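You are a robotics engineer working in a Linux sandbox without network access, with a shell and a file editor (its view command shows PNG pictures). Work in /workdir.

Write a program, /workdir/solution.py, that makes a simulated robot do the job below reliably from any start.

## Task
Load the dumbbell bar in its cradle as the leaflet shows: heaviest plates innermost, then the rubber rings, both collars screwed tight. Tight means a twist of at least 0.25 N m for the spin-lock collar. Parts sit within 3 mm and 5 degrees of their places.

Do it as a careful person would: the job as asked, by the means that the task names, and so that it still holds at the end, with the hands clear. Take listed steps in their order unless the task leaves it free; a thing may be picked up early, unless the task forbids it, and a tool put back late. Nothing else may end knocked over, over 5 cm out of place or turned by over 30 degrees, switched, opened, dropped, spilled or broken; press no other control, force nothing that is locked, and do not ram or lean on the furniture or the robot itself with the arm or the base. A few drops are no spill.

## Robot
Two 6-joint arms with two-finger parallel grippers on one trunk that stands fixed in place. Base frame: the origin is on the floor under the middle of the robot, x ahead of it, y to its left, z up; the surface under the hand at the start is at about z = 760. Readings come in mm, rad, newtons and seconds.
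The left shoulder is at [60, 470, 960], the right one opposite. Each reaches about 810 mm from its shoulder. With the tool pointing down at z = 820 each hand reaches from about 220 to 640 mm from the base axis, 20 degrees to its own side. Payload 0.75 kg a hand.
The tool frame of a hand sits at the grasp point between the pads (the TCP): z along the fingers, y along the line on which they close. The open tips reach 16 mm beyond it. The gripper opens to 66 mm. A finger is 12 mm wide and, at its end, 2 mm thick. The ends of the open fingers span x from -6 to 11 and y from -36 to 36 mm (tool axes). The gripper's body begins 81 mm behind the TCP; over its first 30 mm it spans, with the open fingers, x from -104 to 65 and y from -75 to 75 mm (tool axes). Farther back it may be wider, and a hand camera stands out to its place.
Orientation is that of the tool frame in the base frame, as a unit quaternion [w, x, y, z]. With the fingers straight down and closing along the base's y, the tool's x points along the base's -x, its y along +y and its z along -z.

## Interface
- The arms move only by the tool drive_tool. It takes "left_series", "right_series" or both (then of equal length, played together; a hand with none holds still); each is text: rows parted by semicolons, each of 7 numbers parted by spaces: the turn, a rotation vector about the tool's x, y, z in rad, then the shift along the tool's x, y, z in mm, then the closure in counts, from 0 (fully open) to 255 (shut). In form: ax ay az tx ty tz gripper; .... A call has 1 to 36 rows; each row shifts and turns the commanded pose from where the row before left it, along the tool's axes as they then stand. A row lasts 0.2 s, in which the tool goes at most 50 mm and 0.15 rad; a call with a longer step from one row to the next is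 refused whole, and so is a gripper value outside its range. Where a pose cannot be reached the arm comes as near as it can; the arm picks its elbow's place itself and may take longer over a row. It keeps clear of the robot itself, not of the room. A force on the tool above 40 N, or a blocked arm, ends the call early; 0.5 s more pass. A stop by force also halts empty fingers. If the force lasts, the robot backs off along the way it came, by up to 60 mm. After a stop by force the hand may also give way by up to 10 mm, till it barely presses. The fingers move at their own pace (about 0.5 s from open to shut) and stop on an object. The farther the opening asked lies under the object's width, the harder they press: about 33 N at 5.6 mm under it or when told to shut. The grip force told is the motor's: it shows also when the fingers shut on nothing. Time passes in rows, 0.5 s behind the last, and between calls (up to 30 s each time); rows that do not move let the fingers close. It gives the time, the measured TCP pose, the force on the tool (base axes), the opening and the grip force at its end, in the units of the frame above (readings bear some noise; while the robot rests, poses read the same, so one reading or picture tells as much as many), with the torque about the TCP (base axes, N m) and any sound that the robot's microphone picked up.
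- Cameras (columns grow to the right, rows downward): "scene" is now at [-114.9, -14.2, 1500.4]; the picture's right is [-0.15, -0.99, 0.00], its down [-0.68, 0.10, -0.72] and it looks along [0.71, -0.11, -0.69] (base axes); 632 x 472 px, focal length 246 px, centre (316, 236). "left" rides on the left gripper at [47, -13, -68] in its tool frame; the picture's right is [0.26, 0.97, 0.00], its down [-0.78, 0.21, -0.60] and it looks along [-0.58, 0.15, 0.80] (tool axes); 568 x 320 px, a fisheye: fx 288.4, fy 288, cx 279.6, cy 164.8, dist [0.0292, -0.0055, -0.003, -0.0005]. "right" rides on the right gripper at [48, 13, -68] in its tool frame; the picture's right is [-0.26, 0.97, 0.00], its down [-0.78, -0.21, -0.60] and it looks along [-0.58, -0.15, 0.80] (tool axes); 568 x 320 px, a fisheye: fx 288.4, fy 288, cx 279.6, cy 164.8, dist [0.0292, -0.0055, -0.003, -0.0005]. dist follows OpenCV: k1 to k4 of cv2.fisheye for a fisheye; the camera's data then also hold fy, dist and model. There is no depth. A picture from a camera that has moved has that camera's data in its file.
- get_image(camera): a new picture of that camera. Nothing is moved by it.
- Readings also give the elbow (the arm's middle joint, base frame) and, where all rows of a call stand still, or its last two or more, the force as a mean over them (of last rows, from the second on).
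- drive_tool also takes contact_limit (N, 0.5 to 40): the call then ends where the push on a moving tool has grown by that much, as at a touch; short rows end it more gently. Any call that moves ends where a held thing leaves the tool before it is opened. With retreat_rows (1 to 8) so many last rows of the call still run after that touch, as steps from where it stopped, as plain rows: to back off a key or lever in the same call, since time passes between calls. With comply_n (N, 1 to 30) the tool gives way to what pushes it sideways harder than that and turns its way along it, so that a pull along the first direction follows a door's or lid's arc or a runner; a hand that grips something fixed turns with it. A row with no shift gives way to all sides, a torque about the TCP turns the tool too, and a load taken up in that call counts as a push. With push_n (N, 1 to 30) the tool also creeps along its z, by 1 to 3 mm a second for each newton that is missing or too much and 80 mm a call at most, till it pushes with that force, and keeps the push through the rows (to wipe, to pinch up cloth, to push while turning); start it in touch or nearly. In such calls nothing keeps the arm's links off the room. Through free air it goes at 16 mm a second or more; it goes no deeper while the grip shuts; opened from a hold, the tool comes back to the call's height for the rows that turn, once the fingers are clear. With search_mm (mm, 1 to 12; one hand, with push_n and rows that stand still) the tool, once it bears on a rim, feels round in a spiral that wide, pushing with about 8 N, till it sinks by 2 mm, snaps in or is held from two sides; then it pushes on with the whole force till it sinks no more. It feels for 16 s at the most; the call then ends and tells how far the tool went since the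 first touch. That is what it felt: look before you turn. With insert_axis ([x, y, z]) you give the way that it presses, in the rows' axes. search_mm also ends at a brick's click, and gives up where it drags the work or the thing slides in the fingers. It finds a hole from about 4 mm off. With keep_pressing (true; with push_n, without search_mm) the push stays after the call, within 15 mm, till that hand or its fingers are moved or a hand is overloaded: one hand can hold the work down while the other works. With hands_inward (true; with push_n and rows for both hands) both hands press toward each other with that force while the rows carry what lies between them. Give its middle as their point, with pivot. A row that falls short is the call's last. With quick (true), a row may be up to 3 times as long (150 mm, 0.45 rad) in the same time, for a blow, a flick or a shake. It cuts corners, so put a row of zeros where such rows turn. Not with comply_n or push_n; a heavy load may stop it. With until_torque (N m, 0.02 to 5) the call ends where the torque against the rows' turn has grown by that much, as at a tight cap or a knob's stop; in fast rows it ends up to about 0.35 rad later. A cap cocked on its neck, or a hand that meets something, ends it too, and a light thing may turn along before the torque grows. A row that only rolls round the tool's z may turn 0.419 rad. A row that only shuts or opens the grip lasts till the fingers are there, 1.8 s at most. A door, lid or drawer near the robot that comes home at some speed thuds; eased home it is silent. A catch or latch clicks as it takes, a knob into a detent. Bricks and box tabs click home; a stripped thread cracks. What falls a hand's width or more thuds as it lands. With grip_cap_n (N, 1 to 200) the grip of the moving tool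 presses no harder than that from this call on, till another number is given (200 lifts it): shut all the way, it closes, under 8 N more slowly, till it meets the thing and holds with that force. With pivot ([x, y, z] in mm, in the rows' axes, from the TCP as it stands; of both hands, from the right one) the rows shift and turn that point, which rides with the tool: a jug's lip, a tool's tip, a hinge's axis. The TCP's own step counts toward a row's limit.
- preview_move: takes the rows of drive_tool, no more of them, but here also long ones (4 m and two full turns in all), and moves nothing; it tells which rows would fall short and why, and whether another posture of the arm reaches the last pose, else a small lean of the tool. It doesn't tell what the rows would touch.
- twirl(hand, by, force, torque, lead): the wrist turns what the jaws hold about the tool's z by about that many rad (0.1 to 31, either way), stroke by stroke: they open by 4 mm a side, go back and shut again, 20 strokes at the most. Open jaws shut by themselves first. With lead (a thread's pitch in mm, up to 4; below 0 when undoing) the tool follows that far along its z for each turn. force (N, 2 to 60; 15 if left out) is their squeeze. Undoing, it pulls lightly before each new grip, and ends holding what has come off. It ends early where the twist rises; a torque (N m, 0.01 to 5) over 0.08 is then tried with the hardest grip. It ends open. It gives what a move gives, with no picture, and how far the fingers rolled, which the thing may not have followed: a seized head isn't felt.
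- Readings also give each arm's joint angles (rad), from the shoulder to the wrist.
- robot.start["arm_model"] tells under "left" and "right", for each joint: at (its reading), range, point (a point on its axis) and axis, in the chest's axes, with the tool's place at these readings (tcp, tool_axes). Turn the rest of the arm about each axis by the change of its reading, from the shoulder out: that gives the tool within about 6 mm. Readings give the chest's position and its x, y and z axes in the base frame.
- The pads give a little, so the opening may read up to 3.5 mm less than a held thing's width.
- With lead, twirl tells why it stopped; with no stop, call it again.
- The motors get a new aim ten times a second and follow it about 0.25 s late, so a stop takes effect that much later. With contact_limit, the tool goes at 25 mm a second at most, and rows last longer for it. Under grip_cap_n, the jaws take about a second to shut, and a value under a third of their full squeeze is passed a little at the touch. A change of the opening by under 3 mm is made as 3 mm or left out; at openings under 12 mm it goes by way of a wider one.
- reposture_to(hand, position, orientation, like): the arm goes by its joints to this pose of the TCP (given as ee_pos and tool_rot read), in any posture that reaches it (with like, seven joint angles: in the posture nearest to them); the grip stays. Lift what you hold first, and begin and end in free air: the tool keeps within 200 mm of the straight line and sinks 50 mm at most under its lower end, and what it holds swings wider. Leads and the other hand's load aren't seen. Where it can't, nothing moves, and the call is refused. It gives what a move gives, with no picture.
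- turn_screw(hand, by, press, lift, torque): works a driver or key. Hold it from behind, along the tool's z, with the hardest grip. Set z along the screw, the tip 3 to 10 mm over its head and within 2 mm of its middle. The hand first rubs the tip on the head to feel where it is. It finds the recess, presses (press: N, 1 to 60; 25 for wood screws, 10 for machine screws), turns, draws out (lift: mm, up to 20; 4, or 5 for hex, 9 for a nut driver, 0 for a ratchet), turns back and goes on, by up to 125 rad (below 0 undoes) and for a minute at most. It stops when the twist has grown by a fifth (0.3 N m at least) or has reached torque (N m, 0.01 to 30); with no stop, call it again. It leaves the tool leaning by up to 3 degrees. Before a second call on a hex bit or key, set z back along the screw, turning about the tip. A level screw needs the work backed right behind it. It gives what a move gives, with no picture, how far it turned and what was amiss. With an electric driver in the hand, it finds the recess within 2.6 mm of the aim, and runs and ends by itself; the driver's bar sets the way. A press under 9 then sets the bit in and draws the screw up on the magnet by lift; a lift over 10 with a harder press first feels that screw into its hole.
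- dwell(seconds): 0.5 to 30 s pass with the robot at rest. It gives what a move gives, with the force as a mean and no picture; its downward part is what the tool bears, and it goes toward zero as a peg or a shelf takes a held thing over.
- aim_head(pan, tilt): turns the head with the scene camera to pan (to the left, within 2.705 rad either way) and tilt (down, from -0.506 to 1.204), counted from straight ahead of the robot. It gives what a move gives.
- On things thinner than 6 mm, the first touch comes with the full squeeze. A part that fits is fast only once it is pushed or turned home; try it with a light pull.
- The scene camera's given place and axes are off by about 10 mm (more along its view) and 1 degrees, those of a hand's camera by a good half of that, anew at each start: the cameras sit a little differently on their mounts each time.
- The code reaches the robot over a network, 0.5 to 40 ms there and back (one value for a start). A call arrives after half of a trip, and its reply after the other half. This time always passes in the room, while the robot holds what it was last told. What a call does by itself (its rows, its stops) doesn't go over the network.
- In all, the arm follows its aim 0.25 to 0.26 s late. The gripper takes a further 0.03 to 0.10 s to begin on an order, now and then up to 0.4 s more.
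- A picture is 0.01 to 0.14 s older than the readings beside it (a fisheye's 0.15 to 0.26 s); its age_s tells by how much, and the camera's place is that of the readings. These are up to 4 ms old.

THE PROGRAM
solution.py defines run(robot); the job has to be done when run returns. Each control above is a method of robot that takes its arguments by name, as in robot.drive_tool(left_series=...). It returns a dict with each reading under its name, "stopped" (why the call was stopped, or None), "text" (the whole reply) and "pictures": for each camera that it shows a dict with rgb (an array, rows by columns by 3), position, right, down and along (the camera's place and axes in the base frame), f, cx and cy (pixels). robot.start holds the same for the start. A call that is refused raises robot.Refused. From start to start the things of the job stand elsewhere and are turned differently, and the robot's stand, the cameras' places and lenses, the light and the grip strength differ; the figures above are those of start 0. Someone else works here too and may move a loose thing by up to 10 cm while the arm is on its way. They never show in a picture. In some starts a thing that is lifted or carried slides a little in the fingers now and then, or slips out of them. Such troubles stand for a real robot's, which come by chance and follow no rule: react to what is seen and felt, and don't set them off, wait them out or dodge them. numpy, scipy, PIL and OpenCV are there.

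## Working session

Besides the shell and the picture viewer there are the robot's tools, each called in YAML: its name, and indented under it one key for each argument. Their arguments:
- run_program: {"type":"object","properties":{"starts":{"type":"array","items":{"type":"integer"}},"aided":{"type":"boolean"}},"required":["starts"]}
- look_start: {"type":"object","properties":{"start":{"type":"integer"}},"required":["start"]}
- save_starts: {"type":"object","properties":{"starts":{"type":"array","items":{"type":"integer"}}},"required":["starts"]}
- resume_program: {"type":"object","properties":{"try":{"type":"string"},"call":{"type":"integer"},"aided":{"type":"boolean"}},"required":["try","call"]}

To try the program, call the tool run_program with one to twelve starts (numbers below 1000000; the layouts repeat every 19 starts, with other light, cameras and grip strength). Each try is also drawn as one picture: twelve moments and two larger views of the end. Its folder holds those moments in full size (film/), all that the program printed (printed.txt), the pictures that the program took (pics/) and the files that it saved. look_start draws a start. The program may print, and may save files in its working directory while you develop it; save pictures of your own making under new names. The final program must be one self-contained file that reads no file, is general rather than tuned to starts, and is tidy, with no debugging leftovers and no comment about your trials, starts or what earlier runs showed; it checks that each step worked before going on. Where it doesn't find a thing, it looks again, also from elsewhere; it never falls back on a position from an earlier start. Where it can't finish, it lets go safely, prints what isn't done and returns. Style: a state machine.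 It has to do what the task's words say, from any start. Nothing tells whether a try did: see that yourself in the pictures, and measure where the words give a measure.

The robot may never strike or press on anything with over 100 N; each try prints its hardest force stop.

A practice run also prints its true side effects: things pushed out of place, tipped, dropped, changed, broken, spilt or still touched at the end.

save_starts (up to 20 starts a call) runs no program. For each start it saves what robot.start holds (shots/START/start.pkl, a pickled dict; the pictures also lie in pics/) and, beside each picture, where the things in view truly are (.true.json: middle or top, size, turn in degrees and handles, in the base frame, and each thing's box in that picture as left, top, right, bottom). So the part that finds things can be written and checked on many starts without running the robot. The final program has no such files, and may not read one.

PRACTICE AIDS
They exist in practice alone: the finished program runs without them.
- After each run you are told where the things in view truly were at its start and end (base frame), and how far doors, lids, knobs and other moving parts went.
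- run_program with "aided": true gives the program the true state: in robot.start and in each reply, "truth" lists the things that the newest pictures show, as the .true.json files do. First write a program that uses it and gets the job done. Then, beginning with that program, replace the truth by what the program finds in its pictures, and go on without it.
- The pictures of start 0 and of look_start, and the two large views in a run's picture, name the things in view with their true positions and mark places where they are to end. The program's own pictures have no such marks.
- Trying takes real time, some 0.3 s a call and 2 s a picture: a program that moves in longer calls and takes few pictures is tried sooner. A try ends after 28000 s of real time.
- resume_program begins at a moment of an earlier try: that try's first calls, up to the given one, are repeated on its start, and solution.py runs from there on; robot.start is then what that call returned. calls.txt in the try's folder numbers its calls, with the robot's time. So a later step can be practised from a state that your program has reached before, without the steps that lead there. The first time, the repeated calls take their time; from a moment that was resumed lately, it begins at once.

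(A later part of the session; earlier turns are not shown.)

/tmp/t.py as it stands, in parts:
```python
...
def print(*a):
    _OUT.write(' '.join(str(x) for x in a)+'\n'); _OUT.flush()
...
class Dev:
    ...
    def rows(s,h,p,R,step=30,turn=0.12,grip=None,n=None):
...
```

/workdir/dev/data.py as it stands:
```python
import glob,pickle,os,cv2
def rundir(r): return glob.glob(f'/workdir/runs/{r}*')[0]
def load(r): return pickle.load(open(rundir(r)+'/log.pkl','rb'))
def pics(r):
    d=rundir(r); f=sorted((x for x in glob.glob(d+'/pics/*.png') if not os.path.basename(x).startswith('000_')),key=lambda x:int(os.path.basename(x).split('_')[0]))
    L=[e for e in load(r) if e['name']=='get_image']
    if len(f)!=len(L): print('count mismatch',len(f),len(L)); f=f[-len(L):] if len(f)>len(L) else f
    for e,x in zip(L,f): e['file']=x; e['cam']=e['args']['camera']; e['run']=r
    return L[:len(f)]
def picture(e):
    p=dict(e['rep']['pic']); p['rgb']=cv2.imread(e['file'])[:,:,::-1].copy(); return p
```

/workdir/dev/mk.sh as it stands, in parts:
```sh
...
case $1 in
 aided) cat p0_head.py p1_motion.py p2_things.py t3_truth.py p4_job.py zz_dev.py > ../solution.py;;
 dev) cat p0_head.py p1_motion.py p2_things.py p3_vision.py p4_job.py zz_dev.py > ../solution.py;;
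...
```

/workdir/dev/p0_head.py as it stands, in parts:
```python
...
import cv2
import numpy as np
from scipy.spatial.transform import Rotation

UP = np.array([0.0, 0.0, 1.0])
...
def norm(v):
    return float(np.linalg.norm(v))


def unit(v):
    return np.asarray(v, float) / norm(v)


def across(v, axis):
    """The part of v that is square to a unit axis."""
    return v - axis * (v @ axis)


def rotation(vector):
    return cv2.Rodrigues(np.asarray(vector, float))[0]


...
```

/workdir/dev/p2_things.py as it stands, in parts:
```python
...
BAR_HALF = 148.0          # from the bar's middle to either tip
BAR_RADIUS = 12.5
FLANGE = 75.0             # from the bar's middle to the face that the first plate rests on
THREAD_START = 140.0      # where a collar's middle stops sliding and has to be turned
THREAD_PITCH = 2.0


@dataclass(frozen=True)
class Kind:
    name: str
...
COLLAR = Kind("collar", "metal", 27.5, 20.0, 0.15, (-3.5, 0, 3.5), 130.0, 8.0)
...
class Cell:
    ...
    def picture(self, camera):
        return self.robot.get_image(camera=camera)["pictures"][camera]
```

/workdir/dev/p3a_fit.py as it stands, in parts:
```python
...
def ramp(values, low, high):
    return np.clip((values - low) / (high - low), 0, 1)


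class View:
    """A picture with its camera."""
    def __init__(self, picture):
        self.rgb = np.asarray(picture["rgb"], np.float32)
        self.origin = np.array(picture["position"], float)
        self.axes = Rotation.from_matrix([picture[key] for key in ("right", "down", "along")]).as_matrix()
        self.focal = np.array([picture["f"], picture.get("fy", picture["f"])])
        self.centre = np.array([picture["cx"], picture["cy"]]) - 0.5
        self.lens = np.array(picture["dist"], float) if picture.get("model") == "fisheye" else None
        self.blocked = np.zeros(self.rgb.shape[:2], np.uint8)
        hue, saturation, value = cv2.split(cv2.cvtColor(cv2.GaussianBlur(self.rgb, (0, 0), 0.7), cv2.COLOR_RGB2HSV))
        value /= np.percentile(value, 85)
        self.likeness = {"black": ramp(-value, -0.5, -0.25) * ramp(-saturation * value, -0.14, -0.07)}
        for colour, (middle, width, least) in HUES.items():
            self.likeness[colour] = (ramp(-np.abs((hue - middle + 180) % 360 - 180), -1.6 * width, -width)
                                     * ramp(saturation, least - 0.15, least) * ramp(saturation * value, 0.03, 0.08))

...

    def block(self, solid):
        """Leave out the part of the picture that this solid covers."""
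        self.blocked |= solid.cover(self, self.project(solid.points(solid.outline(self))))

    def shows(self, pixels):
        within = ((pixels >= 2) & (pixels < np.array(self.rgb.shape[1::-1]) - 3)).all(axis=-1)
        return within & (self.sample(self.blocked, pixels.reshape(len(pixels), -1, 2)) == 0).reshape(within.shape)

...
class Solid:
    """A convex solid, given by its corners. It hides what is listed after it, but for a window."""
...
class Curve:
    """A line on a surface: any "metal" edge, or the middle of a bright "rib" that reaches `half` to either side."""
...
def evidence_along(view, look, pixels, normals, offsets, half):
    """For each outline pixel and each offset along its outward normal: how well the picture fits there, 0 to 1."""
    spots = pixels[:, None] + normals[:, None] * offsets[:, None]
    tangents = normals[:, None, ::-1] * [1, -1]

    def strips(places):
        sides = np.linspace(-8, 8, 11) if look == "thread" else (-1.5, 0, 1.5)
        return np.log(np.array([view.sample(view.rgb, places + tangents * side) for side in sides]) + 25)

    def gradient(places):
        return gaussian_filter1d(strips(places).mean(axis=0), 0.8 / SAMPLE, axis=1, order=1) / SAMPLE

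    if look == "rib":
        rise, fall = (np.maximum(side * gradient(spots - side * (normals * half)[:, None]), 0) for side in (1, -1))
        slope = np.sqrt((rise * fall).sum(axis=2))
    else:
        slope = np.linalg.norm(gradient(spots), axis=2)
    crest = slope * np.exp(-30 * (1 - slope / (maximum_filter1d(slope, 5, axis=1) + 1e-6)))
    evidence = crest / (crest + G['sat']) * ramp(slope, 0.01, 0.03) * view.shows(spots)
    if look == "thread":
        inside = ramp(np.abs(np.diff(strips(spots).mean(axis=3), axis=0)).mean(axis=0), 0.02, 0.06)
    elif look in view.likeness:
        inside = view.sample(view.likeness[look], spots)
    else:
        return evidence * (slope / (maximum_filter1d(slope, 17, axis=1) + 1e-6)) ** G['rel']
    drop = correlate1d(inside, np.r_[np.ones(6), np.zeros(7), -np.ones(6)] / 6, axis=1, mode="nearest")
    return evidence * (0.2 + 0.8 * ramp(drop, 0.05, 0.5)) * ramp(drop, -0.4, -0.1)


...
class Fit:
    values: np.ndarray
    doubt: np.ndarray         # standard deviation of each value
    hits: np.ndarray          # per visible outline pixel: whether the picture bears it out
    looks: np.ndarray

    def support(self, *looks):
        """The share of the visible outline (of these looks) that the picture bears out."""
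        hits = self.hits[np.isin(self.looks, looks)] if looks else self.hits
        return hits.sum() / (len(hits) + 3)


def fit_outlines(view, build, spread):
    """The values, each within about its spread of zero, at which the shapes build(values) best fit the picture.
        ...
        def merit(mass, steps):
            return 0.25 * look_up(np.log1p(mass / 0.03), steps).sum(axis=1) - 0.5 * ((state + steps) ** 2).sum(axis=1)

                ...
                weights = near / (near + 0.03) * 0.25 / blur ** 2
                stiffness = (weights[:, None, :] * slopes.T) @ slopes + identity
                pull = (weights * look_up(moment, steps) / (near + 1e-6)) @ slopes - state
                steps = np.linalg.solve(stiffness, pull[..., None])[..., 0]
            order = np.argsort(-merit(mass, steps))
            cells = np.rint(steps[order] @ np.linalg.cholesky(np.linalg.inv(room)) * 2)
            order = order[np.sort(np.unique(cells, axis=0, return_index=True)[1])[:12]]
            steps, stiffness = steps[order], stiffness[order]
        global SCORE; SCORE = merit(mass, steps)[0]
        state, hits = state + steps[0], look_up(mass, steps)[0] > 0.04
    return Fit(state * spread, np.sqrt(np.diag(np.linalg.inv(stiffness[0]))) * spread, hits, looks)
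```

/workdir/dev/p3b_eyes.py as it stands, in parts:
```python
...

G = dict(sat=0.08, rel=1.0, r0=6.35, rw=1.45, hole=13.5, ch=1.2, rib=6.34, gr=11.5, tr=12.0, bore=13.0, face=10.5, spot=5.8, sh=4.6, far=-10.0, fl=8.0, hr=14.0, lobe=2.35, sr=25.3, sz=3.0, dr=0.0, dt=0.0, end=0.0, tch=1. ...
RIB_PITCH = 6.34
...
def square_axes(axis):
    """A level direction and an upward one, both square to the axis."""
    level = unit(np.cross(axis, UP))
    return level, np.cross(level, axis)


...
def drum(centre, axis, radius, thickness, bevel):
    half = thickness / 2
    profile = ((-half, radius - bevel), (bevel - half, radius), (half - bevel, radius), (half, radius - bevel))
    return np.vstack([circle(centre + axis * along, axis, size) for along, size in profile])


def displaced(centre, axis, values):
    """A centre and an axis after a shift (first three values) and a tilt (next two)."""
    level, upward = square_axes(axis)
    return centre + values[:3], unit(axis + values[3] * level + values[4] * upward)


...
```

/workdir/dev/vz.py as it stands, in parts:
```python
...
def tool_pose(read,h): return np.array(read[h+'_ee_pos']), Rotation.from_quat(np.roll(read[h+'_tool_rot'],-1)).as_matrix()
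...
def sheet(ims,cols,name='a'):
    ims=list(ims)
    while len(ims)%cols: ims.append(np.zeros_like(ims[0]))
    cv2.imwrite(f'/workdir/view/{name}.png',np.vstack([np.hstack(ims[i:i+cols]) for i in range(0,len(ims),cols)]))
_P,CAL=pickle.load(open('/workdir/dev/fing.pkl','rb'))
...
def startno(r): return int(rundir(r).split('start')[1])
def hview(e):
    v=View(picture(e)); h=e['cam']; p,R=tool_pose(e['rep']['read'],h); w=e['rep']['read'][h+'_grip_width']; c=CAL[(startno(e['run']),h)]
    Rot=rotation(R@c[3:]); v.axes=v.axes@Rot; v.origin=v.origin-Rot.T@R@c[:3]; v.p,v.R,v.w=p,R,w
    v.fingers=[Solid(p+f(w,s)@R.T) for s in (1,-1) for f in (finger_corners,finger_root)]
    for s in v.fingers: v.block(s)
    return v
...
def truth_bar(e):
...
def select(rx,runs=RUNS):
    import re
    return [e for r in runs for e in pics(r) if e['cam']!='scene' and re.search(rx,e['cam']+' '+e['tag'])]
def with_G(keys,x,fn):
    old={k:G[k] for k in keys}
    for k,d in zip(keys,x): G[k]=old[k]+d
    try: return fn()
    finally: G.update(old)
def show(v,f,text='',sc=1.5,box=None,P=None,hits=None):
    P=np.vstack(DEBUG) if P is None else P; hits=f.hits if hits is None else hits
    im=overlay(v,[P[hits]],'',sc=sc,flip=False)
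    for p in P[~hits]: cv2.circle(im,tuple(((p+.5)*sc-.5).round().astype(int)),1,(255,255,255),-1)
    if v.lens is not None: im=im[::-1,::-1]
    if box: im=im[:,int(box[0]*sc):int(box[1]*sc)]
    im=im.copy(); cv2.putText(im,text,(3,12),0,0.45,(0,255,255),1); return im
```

View /workdir/view/a.png

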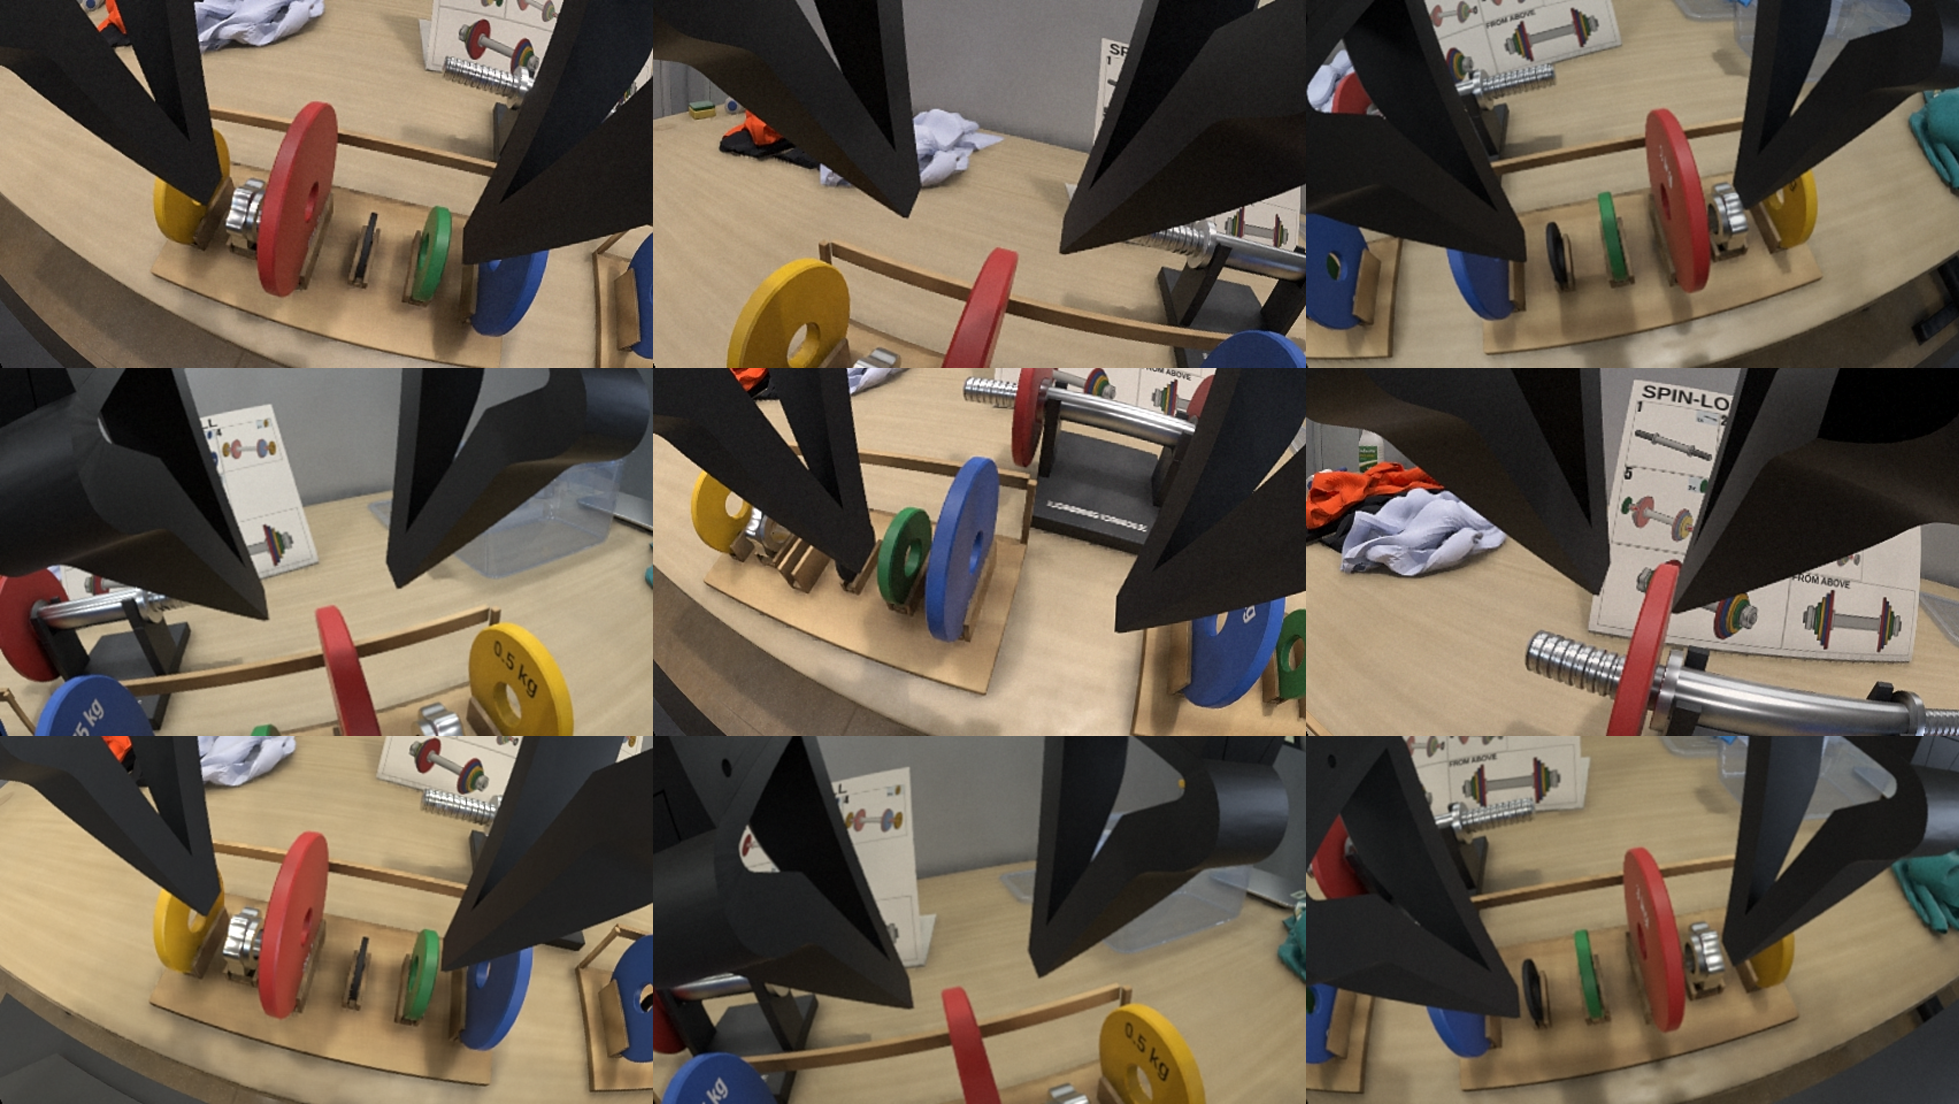

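```bash
cd /workdir/dev; cat >> p3b_eyes.py <<'E'


def cradle_shapes(view, middle, axis):
    """The shapes of the cradle under a bar with that middle, nearest first."""
    frame = np.array([axis, *square_axes(axis)]) * np.sign([[1], [1], [square_axes(axis)[1][2]]])

    def block(along, width, height):
        return Solid(middle + np.array([(a, w, h) for a in along for w in (-width, width) for h in height]) @ frame, "black")

    toward = np.sign((view.origin - middle) @ axis)
    posts = [block((side * G['pa'], side * G['pb']), G['pw'], (G['bh'], G['ph'])) for side in (toward, -toward)]
    handle = Solid(drum(middle, axis, G['hr'], 2 * FLANGE, 1.0))
    return [handle, *posts, block((-66, 66), 80, (-90, G['bh']))]
E
sed -i "s/^G = dict(/G = dict(pa=54.0, pb=66.0, pw=26.0, ph=14.0, bh=-76.0, /" p3b_eyes.py
cat > x9.py <<'E'
from vz import *
ims=[]; rows=[]
keys=['pa','pb','pw','ph','bh']
for st in range(19):
  s=pickle.load(open(f'/workdir/shots/{st}/start.pkl','rb'))
  import json
  for h in('left','right'):
    T=json.load(open(f'/workdir/shots/{st}/pics/000_{h}.true.json')); T=T if isinstance(T,list) else list(T.values())[0]
    if st==0 and h=='left': print(T[0])
for e in select(' (find|above|lifted) (1|0.75|0.25) kg'):
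    v=hview(e); tb=truth_bar(e)
    if tb is None: continue
    tip,u,loaded=tb; B=tip-u*BAR_HALF
    if len(loaded)>1: continue
    def b(x):
        t,a=displaced(B,u,x); return with_G(keys,x[5:],lambda:cradle_shapes(v,t,a))
    f=fit_outlines(v,b,[6,6,6,.03,.03,2,1,3,2,2])
    if len(f.hits)<120: continue
    print(e['run'][4:],e['cam'][0],e['tag'][:12],f.values[:5]*[1,1,1,57,57],np.round(f.values[5:],1).tolist(),f'{f.support():.2f}',len(f.hits))
    rows.append(f.values[5:])
    ims.append(show(v,f,e['tag'],1.15))
print(np.median(rows,0).round(2).tolist())
sheet(ims[:12],3)
E
python3 x9.py
```

```text
Traceback (most recent call last):
  File "/workdir/dev/x9.py", line 9, in <module>
    if st==0 and h=='left': print(T[0])
                                  ~^^^
TypeError: 'float' object is not subscriptable
```

View /workdir/view/a.png

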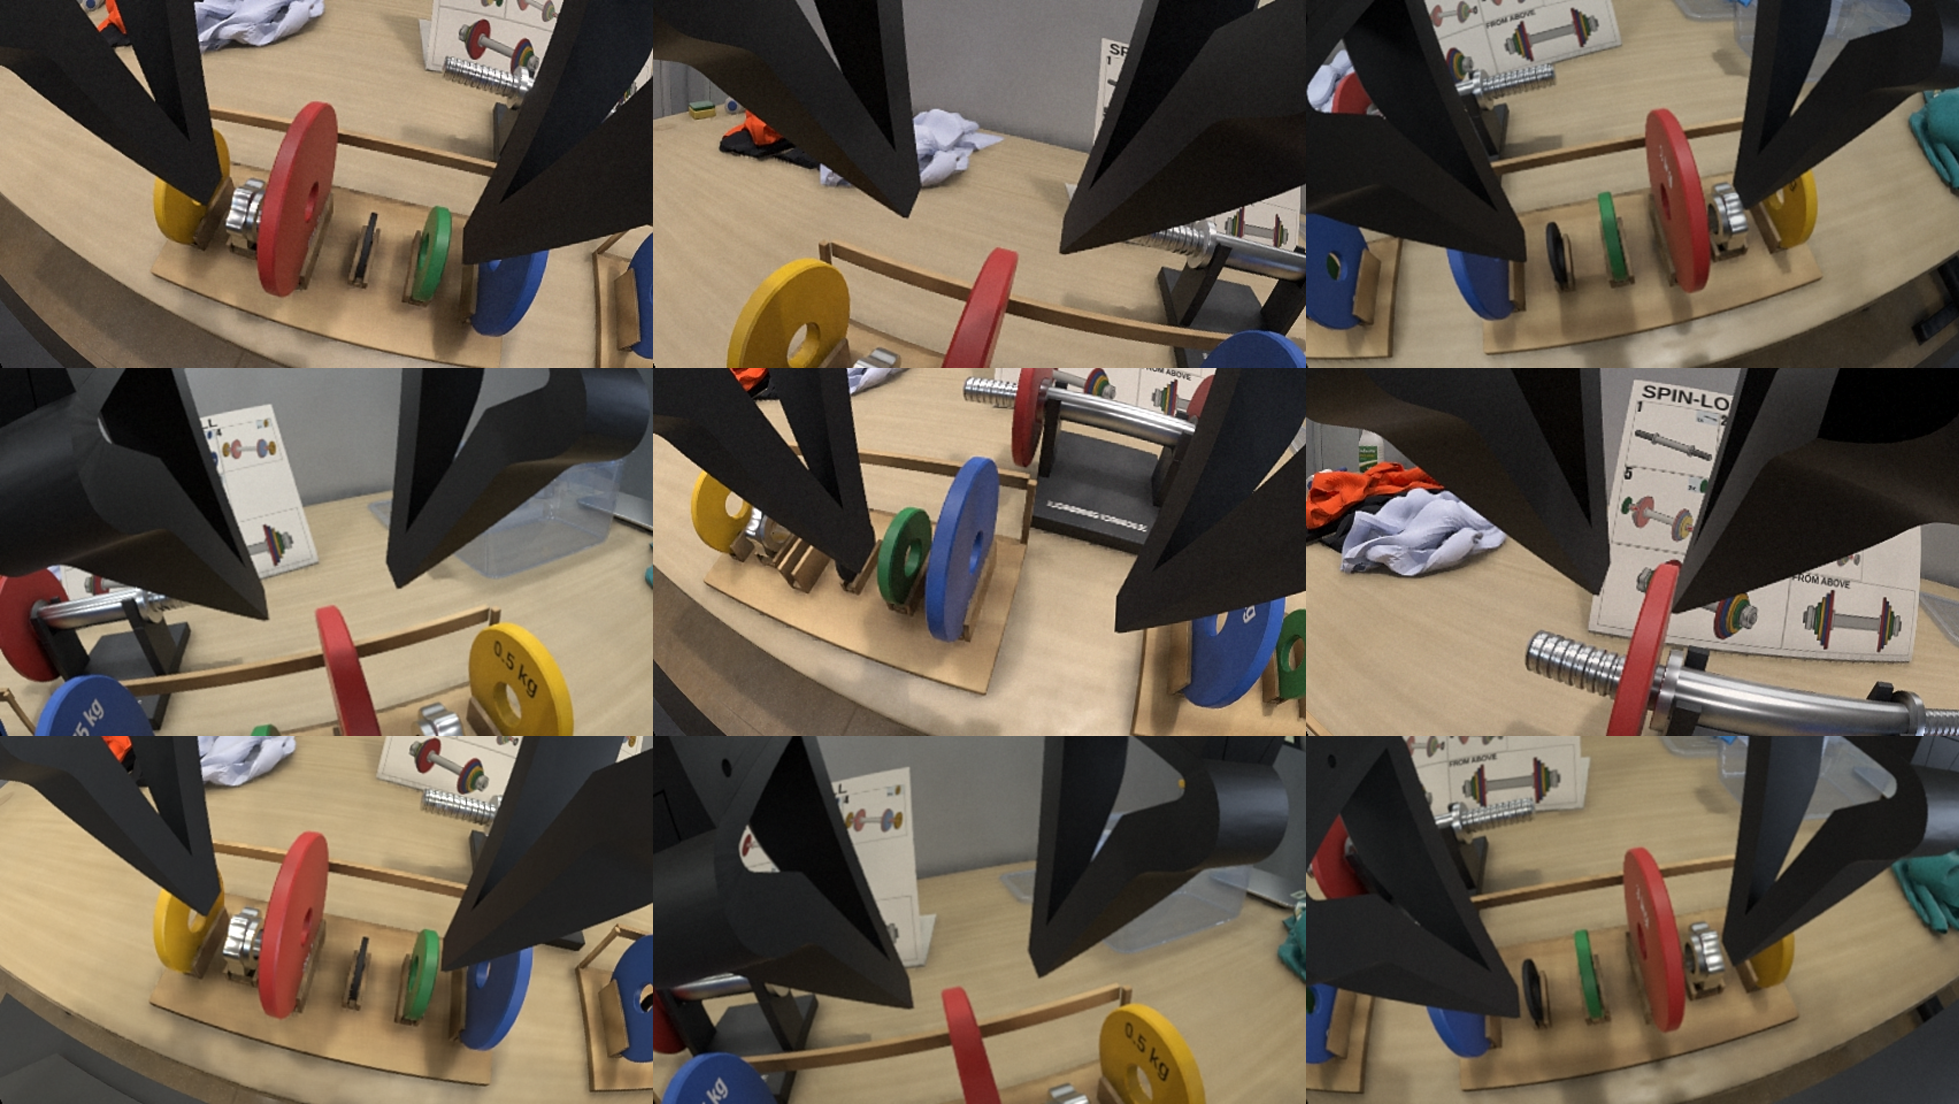

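```bash
cd /workdir/dev; head -c 500 ../shots/0/pics/000_scene.true.json; echo; python3 - <<'E'
s=open('x9.py').read()
a=s.index('for st in range(19)'); b=s.index("for e in select")
open('x9.py','w').write(s[:a]+s[b:])
E
python3 x9.py
```

```text
{"time_s": 0.0, "things": [{"name": "change plate", "centre": [348.0, 327.0, 815.0], "size": [93.0, 93.0, 10.0], "yaw": 88.0, "tilt": 90, "foot_top_z": [769.0, 862.0], "box": [182, 280, 198, 311]}, {"name": "change plate", "centre": [348.0, 235.0, 833.0], "size": [128.0, 128.0, 10.0], "yaw": 87.0, "tilt": 90, "foot_top_z": [769.0, 897.0], "box": [210, 268, 226, 310]}, {"name": "rubber ring", "centre": [349.0, 189.0, 794.0], "size": [49.0, 49.0, 5.0], "yaw": 88.0, "tilt": 90, "foot_top_z": [769.0
 r above 0.75 k [11.5  2.3  5.9  0.2  0.5] [1.1, -0.4, -0.5, -0.6, 4.2] 0.88 122
start0 r above 0.75 k [12.2  3.3  6.2 -1.2 -0.1] [1.2, -0.4, -0.2, 0.6, 1.4] 0.77 130
start2 r above 1 kg p [ 17.9 -11.7   5.    1.7   0.7] [-0.0, -0.2, -2.7, 0.0, 0.8] 0.65 125
start2 r above 0.75 k [ 17.  -11.6   2.2   1.6   0.2] [1.0, -0.5, -0.9, -0.9, 2.3] 0.80 124
start11 l above 1 kg p [10.7  2.8  4.2 -0.7  0.8] [-0.3, -0.2, -2.8, 0.0, 1.1] 0.67 122
start11 l lifted 1 kg  [14.8  2.4  0.2 -0.8  0.6] [0.5, 0.1, -2.3, -1.2, 1.0] 0.70 124
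start11 l above 0.75 k [ 8.1 -8.6  6.1 -0.  -0.8] [1.2, -0.2, -1.4, -0.0, 4.5] 0.89 132
[1.03, -0.24, -1.45, -0.03, 1.37]
```

View /workdir/view/a.png

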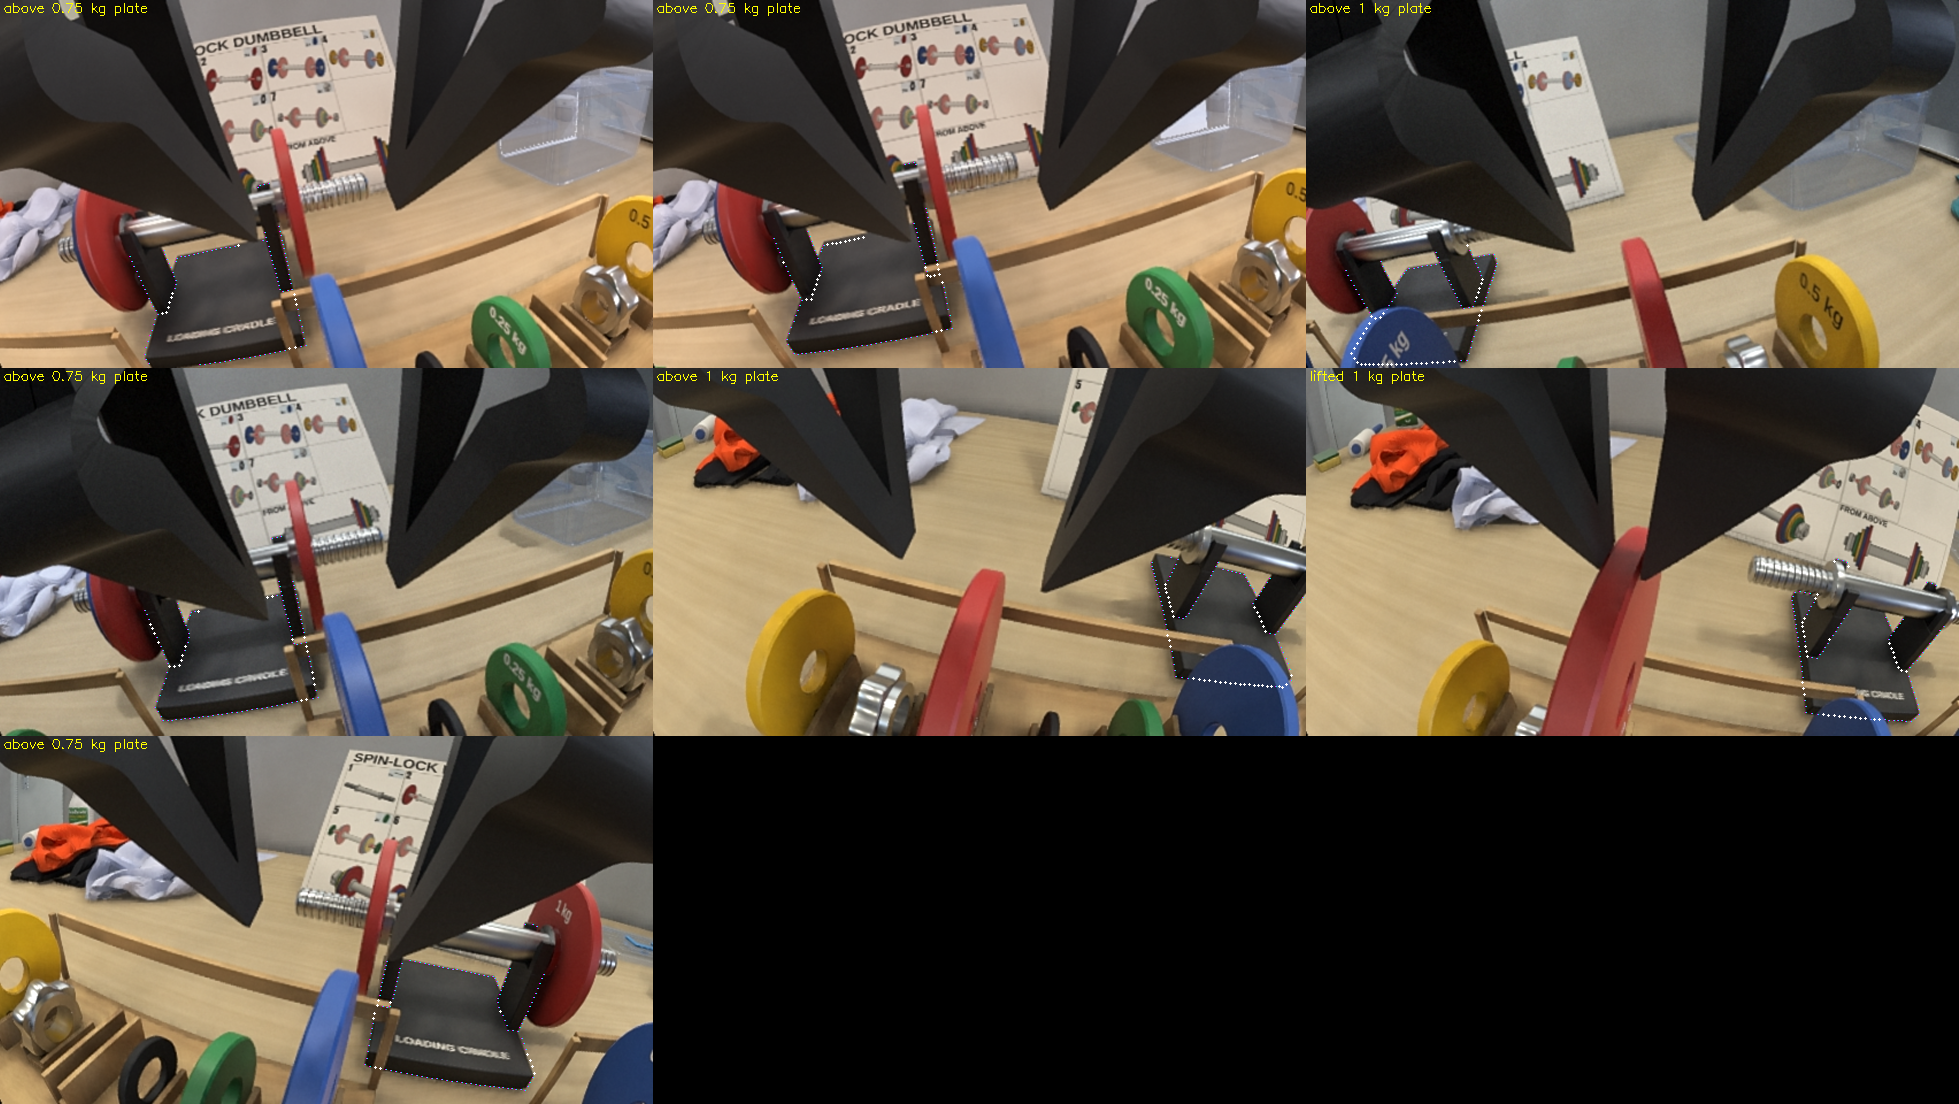

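```bash
cd /workdir/dev; mkdir -p old3; cp p*.py t3_truth.py zz_dev.py vz.py old3/; python3 - <<'E'
s=open('p0_head.py').read()
s=s.replace("import numpy as np\n","import numpy as np\nfrom scipy.ndimage import correlate1d, gaussian_filter1d, maximum_filter1d\n")
open('p0_head.py','w').write(s)
s=open('p3a_fit.py').read()
s=s.replace("G['sat']","0.08").replace("(slope / (maximum_filter1d(slope, 17, axis=1) + 1e-6)) ** G['rel']","slope / (maximum_filter1d(slope, 17, axis=1) + 1e-6)")
s=s.replace('''        self.likeness = {"black": ramp(-value, -0.5, -0.25) * ramp(-saturation * value, -0.14, -0.07)}
''','''        self.likeness = {"black": ramp(-value, -0.5, -0.25) * ramp(-saturation * value, -0.14, -0.07),
                         "grey": ramp(-saturation, -0.25, -0.15) * ramp(value, 0.25, 0.4)}
''')
s=s.replace('''    def block(self, solid):''','''    def ray(self, pixel):
        flat = (pixel - self.centre) / self.focal
        if self.lens is None:
            return unit([*flat, 1.0]) @ self.axes
        angle = norm(flat) / np.polyval([*self.lens[::-1], 1.0], norm(flat) ** 2)
        return np.r_[flat / (norm(flat) + 1e-9) * np.sin(angle), np.cos(angle)] @ self.axes

    def patches(self, look, height, size):
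        """Where things at that height stand, if they are the patches of that look that are about `size` across."""
        mask = ((self.likeness[look] > 0.5) & (self.blocked == 0)).astype(np.uint8)
        mask = cv2.morphologyEx(mask, cv2.MORPH_CLOSE, np.ones((5, 5), np.uint8))
        _, _, boxes, middles = cv2.connectedComponentsWithStats(mask)
        places = []
        for box, middle in zip(boxes[1:], middles[1:]):
            ray = self.ray(middle)
            distance = (height - self.origin[2]) / min(ray[2], -0.1)
            if 0.45 < max(box[2:4]) * distance / self.focal[0] / size < 1.7:
                places.append(self.origin + ray * distance)
        return places

    def block(self, solid):''')
s=s.replace("    looks: np.ndarray\n\n    def support","    looks: np.ndarray\n    merit: float = 0.0\n\n    def support")
s=s.replace("        global SCORE; SCORE = merit(mass, steps)[0]\n","")
s=s.replace("    merit: float = 0.0\n","")
open('p3a_fit.py','w').write(s)
s=open('p2_things.py').read()
s=s.replace("THREAD_PITCH = 2.0\n","THREAD_PITCH = 2.0\nTABLE = 760.0\nBAR_HEIGHT = TABLE + 90.0\nHOLDER_FLOOR = TABLE + 9.0\n")
open('p2_things.py','w').write(s)
E
cat > p3b_eyes.py <<'E'

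# ---------------------------------------------------------------- how the things look

RIB_PITCH = 6.34          # of the rings that stand for the thread
HOLE = 13.5               # radius of the hole in a plate or ring
ROUND = np.linspace(0, 2 * np.pi, 48, endpoint=False)


def square_axes(axis):
    """A level direction and an upward one, both square to the axis."""
    level = unit(np.cross(axis, UP))
    return level, np.cross(level, axis)


def circle(centre, axis, radius, angles=ROUND):
    level, upward = square_axes(axis)
    return centre + (radius * np.cos(angles))[:, None] * level + (radius * np.sin(angles))[:, None] * upward


def drum(centre, axis, radius, thickness, bevel=1.2):
    half = thickness / 2
    profile = ((-half, radius - bevel), (bevel - half, radius), (half - bevel, radius), (half, radius - bevel))
    return np.vstack([circle(centre + axis * along, axis, size) for along, size in profile])


def displaced(centre, axis, values):
    """A centre and an axis after a shift (first three values) and a tilt (next two)."""
    level, upward = square_axes(axis)
    return centre + values[:3], unit(axis + values[3] * level + values[4] * upward)


def facing(view, centre, axis, radius):
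    """The angle round an axis that faces the camera, and how far to either side a cylinder's mantle shows."""
    level, upward = square_axes(axis)
    toward = view.origin - centre
    return np.arctan2(toward @ upward, toward @ level), np.arccos(min(radius / norm(across(toward, axis)), 1))


FINGER_END = ((16, (-1.8, 7.8), (0, 2)), (-25, (-17, 15.6), (4.3, 21.4)))
FINGER_ROOT = ((-14, (-13, 14), (2.5, 17)), (-30, (-20, 19), (3, 36)), (-60, (-25, 22), (3, 48)))


def finger_corners(sections, width):
    """The corners of both fingers in the tool frame, from their spans in x and y at some z."""
    return [np.array([(x, side * (width / 2 + y), z) for z, xs, ys in sections for x in xs for y in ys])
            for side in (1, -1)]


def part_shapes(view, kind, centre, axis, roll=0.0):
    """The shapes of a part; its axis points away from the bar's middle."""
    if kind is not COLLAR:
        face = centre + axis * np.sign((view.origin - centre) @ axis) * kind.thickness / 2
        nearest, sweep = facing(view, centre, axis, kind.radius)
        rim = circle(face, axis, kind.radius - 1.2, nearest + np.linspace(-sweep, sweep, 30))
        return [Curve(circle(face, axis, HOLE, ROUND[::2])), Curve(rim, "metal" if sweep > 0.5 else None),
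                Solid(drum(centre, axis, kind.radius, kind.thickness), kind.look)]
    angles = np.linspace(0, 2 * np.pi, 84, endpoint=False)
    star = circle(centre, axis, 25.3 - 2.35 * np.cos(6 * (angles - roll)), angles)
    sides = np.cross(axis, np.roll(star, -1, axis=0) - np.roll(star, 1, axis=0))
    rays = view.origin - star
    shown = (sides * rays).sum(axis=1) / np.linalg.norm(sides, axis=1) / np.linalg.norm(rays, axis=1)
    star = star + axis * (3.0 - 4.6 * np.tanh(8 * shown))[:, None]
    near, far = (circle(centre + axis * along, axis, 13.0) for along in (10, -10))
    return [Curve(near), Curve(star), Solid(star, window=near), Curve(far), Solid(star, window=far)]


def tip_shapes(view, tip, axis, free, girth):
    """The shapes of the bare length `free` at the bar's tip."""
    front, sweep = facing(view, tip, axis, BAR_RADIUS)
    end_on = unit(view.origin - tip) @ axis
    face = front + np.linspace(-1, 1, 36) * (1.5 + 1.55 * ramp(end_on, 0, 0.1))
    shapes = [Curve(circle(tip, axis, 10.5, face)),
              Curve(circle(tip, axis, 5.8, ROUND[::2]), "metal" if end_on > 0.4 else None),
              Curve(circle(tip - axis * 2, axis, BAR_RADIUS), "metal" if end_on > 0.8 else None)]
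    for depth in RIB_PITCH * np.arange(1, 11):
        rib = circle(tip - axis * depth, axis, BAR_RADIUS, front + np.linspace(-0.7, 0.7, 11) * sweep)
        shapes.append(Curve(rib, "rib" if depth < free - 2 and end_on < 0.8 else None, axis * 1.45))
    for side in (1, -1):
        flank = circle(tip, axis, 12.0 + girth, np.array([front + side * sweep]))
        flank = flank - axis * np.linspace(free - 4, 4, 30)[::side, None]
        shapes.append(Curve(flank, "thread" if free > 15 and end_on < 0.8 else None))
    return shapes + [Solid(drum(tip - axis * free / 2, axis, BAR_RADIUS, free))]


def bar_shapes(view, tip, axis, loaded, girth=0.0, roll=0.0):
    """The shapes of one end of the bar with its load (kind -> distance), as seen from beyond its tip."""
    def at(distance):
        return tip + axis * (distance - BAR_HALF)

    covered = max([FLANGE] + [distance + kind.thickness / 2 for kind, distance in loaded.items()])
    shapes = tip_shapes(view, tip, axis, max(BAR_HALF - covered, 3.0), girth)
    for kind, distance in reversed(loaded.items()):
        if kind is COLLAR:
            bore, star, cover, _, _ = part_shapes(view, kind, at(distance), axis, roll)
            shapes = [bore, star] + shapes + [Solid(cover.corners)]
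        else:
            shapes += part_shapes(view, kind, at(distance) - UP * 0.8, axis)
    return shapes + [Solid(drum(at(FLANGE - 4), axis, 21.5, 8.0), "metal")]


def cradle_shapes(view, middle, axis):
    """The shapes of the cradle under a bar with that middle, nearest first."""
    frame = np.array([axis, *square_axes(axis)])

    def block(along, width, height):
        corners = np.array([(a, w, h) for a in along for w in (-width, width) for h in height])
        return Solid(middle + corners @ frame, "black")

    toward = np.sign((view.origin - middle) @ axis)
    posts = [block((side * 55, side * 66), 24.5, (-73, 14)) for side in (toward, -toward)]
    return [Solid(drum(middle, axis, 14.0, 2 * FLANGE)), *posts, block((-66, 66), 80, (-90, -73))]
E
cat > x10.py <<'E'
from vz import *
for r in ('014_start0','014_start2','014_start11','014_start13'):
  for e in [e for e in pics(r) if e['tag'].startswith('jaws')]:
    h=e['cam']; v=View(picture(e)); p,R=tool_pose(e['rep']['read'],h); w=e['rep']['read'][h+'_grip_width']
    def b(c): return [Solid((p+f@R.T-v.origin)@rotation(R@c[3:]).T+v.origin+R@c[:3],'black') for f in finger_corners(FINGER_END,w)]
    f=fit_outlines(v,b,[5,4,7,.008,.008,.008])
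    print(r,h,w,f.values*[1,1,1,57,57,57],f.doubt*[1,1,1,57,57,57],f'{f.support():.2f}',len(f.hits),CAL[(startno(r),h)]*[1,1,1,57,57,57])
E
python3 - <<'E'
s=open('vz.py').read()
s=s.replace("[Solid(p+f(w,s)@R.T) for s in (1,-1) for f in (finger_corners,finger_root)]","[Solid(p+c@R.T) for sec in (FINGER_END,FINGER_ROOT) for c in finger_corners(sec,w)]")
open('vz.py','w').write(s)
E
python3 x10.py
```

```text
014_start0 left 15.1 [ 3.2  3.3  1.9 -0.3 -0.1 -0.6] [0.3 0.2 0.4 0.2 0.2 0.2] 0.64 215 [ 3.5  3.4  2.3 -0.5 -0.3 -0.4]
014_start0 left 40.0 [ 3.   4.1  3.3 -0.2 -0.2 -0.3] [0.3 0.5 0.3 0.3 0.2 0.2] 0.62 212 [ 3.5  3.4  2.3 -0.5 -0.3 -0.4]
014_start0 left 65.9 [ 3.3  4.   2.9 -0.2 -0.3 -0.2] [0.3 0.5 0.3 0.2 0.2 0.2] 0.65 207 [ 3.5  3.4  2.3 -0.5 -0.3 -0.4]
014_start0 right 15.1 [ 0.8  2.2 -8.3 -0.4 -0.3  0.2] [0.3 0.6 0.4 0.2 0.2 0.4] 0.66 235 [ 0.5  2.9 -7.4 -0.1 -0.5  0.7]
014_start0 right 40.3 [ 0.3  2.4 -6.9 -0.2 -0.4  0.4] [0.3 0.5 0.3 0.2 0.2 0.2] 0.67 231 [ 0.5  2.9 -7.4 -0.1 -0.5  0.7]
014_start0 right 65.9 [ 0.5  2.7 -6.9 -0.1 -0.5  0.5] [0.3 0.5 0.3 0.2 0.2 0.2] 0.65 222 [ 0.5  2.9 -7.4 -0.1 -0.5  0.7]
014_start2 left 14.9 [  5.6  -1.4 -13.4   0.3  -0.1  -0.3] [0.2 0.5 0.2 0.2 0.2 0.3] 0.67 262 [  5.5  -1.9 -12.8   0.1  -0.3  -0.5]
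014_start2 left 39.8 [  5.4  -1.6 -12.8   0.2  -0.2  -0.4] [0.2 0.4 0.2 0.2 0.2 0.2] 0.61 256 [  5.5  -1.9 -12.8   0.1  -0.3  -0.5]
014_start2 left 65.9 [  5.7  -1.4 -12.9   0.2  -0.4  -0.4] [0.2 0.4 0.2 0.2 0.2 0.1] 0.69 234 [  5.5  -1.9 -12.8   0.1  -0.3  -0.5]
014_start2 right 14.8 [-2.4  0.6  1.2 -0.  -0.  -0. ] [0.3 0.5 0.3 0.2 0.2 0.3] 0.64 212 [-1.2  1.5 -0.7  0.3 -0.3  0.3]
014_start2 right 39.8 [-1.1  1.  -0.9  0.  -0.2  0. ] [0.3 0.5 0.3 0.2 0.2 0.2] 0.67 218 [-1.2  1.5 -0.7  0.3 -0.3  0.3]
014_start2 right 65.8 [-1.1  1.  -0.3  0.1 -0.3  0.1] [0.3 0.5 0.3 0.2 0.2 0.2] 0.67 210 [-1.2  1.5 -0.7  0.3 -0.3  0.3]
014_start11 left 15.1 [ -2.9   2.2 -11.6   0.6  -0.1  -0.3] [0.3 0.2 0.4 0.2 0.2 0.2] 0.65 232 [ -2.5   2.4 -10.8   0.4  -0.5   0.1]
014_start11 left 40.0 [ -2.8   2.3 -10.7   0.3  -0.3  -0. ] [0.3 0.5 0.3 0.2 0.2 0.3] 0.67 231 [ -2.5   2.4 -10.8   0.4  -0.5   0.1]
014_start11 left 65.9 [ -2.8   2.5 -10.3   0.3  -0.4   0.1] [0.3 0.5 0.3 0.2 0.2 0.2] 0.62 223 [ -2.5   2.4 -10.8   0.4  -0.5   0.1]
014_start11 right 14.8 [ 3.3  4.7  2.9 -0.2  0.3  0. ] [0.3 0.5 0.3 0.2 0.2 0.3] 0.63 217 [ 2.7  4.4  4.2 -0.2  0.3 -0.1]
014_start11 right 39.8 [ 2.6  4.6  4.9 -0.1  0.3  0. ] [0.3 0.5 0.3 0.3 0.2 0.2] 0.64 211 [ 2.7  4.4  4.2 -0.2  0.3 -0.1]
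014_start11 right 65.8 [ 2.7  4.5  4.6 -0.2  0.2 -0. ] [0.3 0.5 0.3 0.3 0.2 0.2] 0.66 205 [ 2.7  4.4  4.2 -0.2  0.3 -0.1]
014_start13 left 15.5 [ 4.9 -0.7 -0.8  0.4 -0.3 -0.2] [0.3 0.5 0.3 0.2 0.2 0.3] 0.57 231 [ 5.2 -1.  -0.8  0.2 -0.5 -0.3]
014_start13 left 40.3 [ 5.2 -0.9 -0.8  0.3 -0.4 -0.2] [0.2 0.5 0.3 0.2 0.2 0.2] 0.63 230 [ 5.2 -1.  -0.8  0.2 -0.5 -0.3]
014_start13 left 65.9 [ 5.1 -0.8 -0.5  0.3 -0.4 -0.3] [0.2 0.4 0.2 0.2 0.2 0.1] 0.64 220 [ 5.2 -1.  -0.8  0.2 -0.5 -0.3]
014_start13 right 15.2 [ 0.   2.3 -8.9 -0.3 -0.1  0.3] [0.2 0.5 0.3 0.2 0.2 0.3] 0.66 237 [-0.1  2.4 -8.1 -0.2 -0.2  0.3]
014_start13 right 40.3 [-0.3  2.2 -7.7 -0.2 -0.2  0.2] [0.2 0.5 0.2 0.2 0.2 0.2] 0.67 233 [-0.1  2.4 -8.1 -0.2 -0.2  0.3]
014_start13 right 65.9 [-0.1  2.2 -7.6 -0.2 -0.3  0.3] [0.2 0.4 0.2 0.2 0.2 0.2] 0.66 223 [-0.1  2.4 -8.1 -0.2 -0.2  0.3]
```

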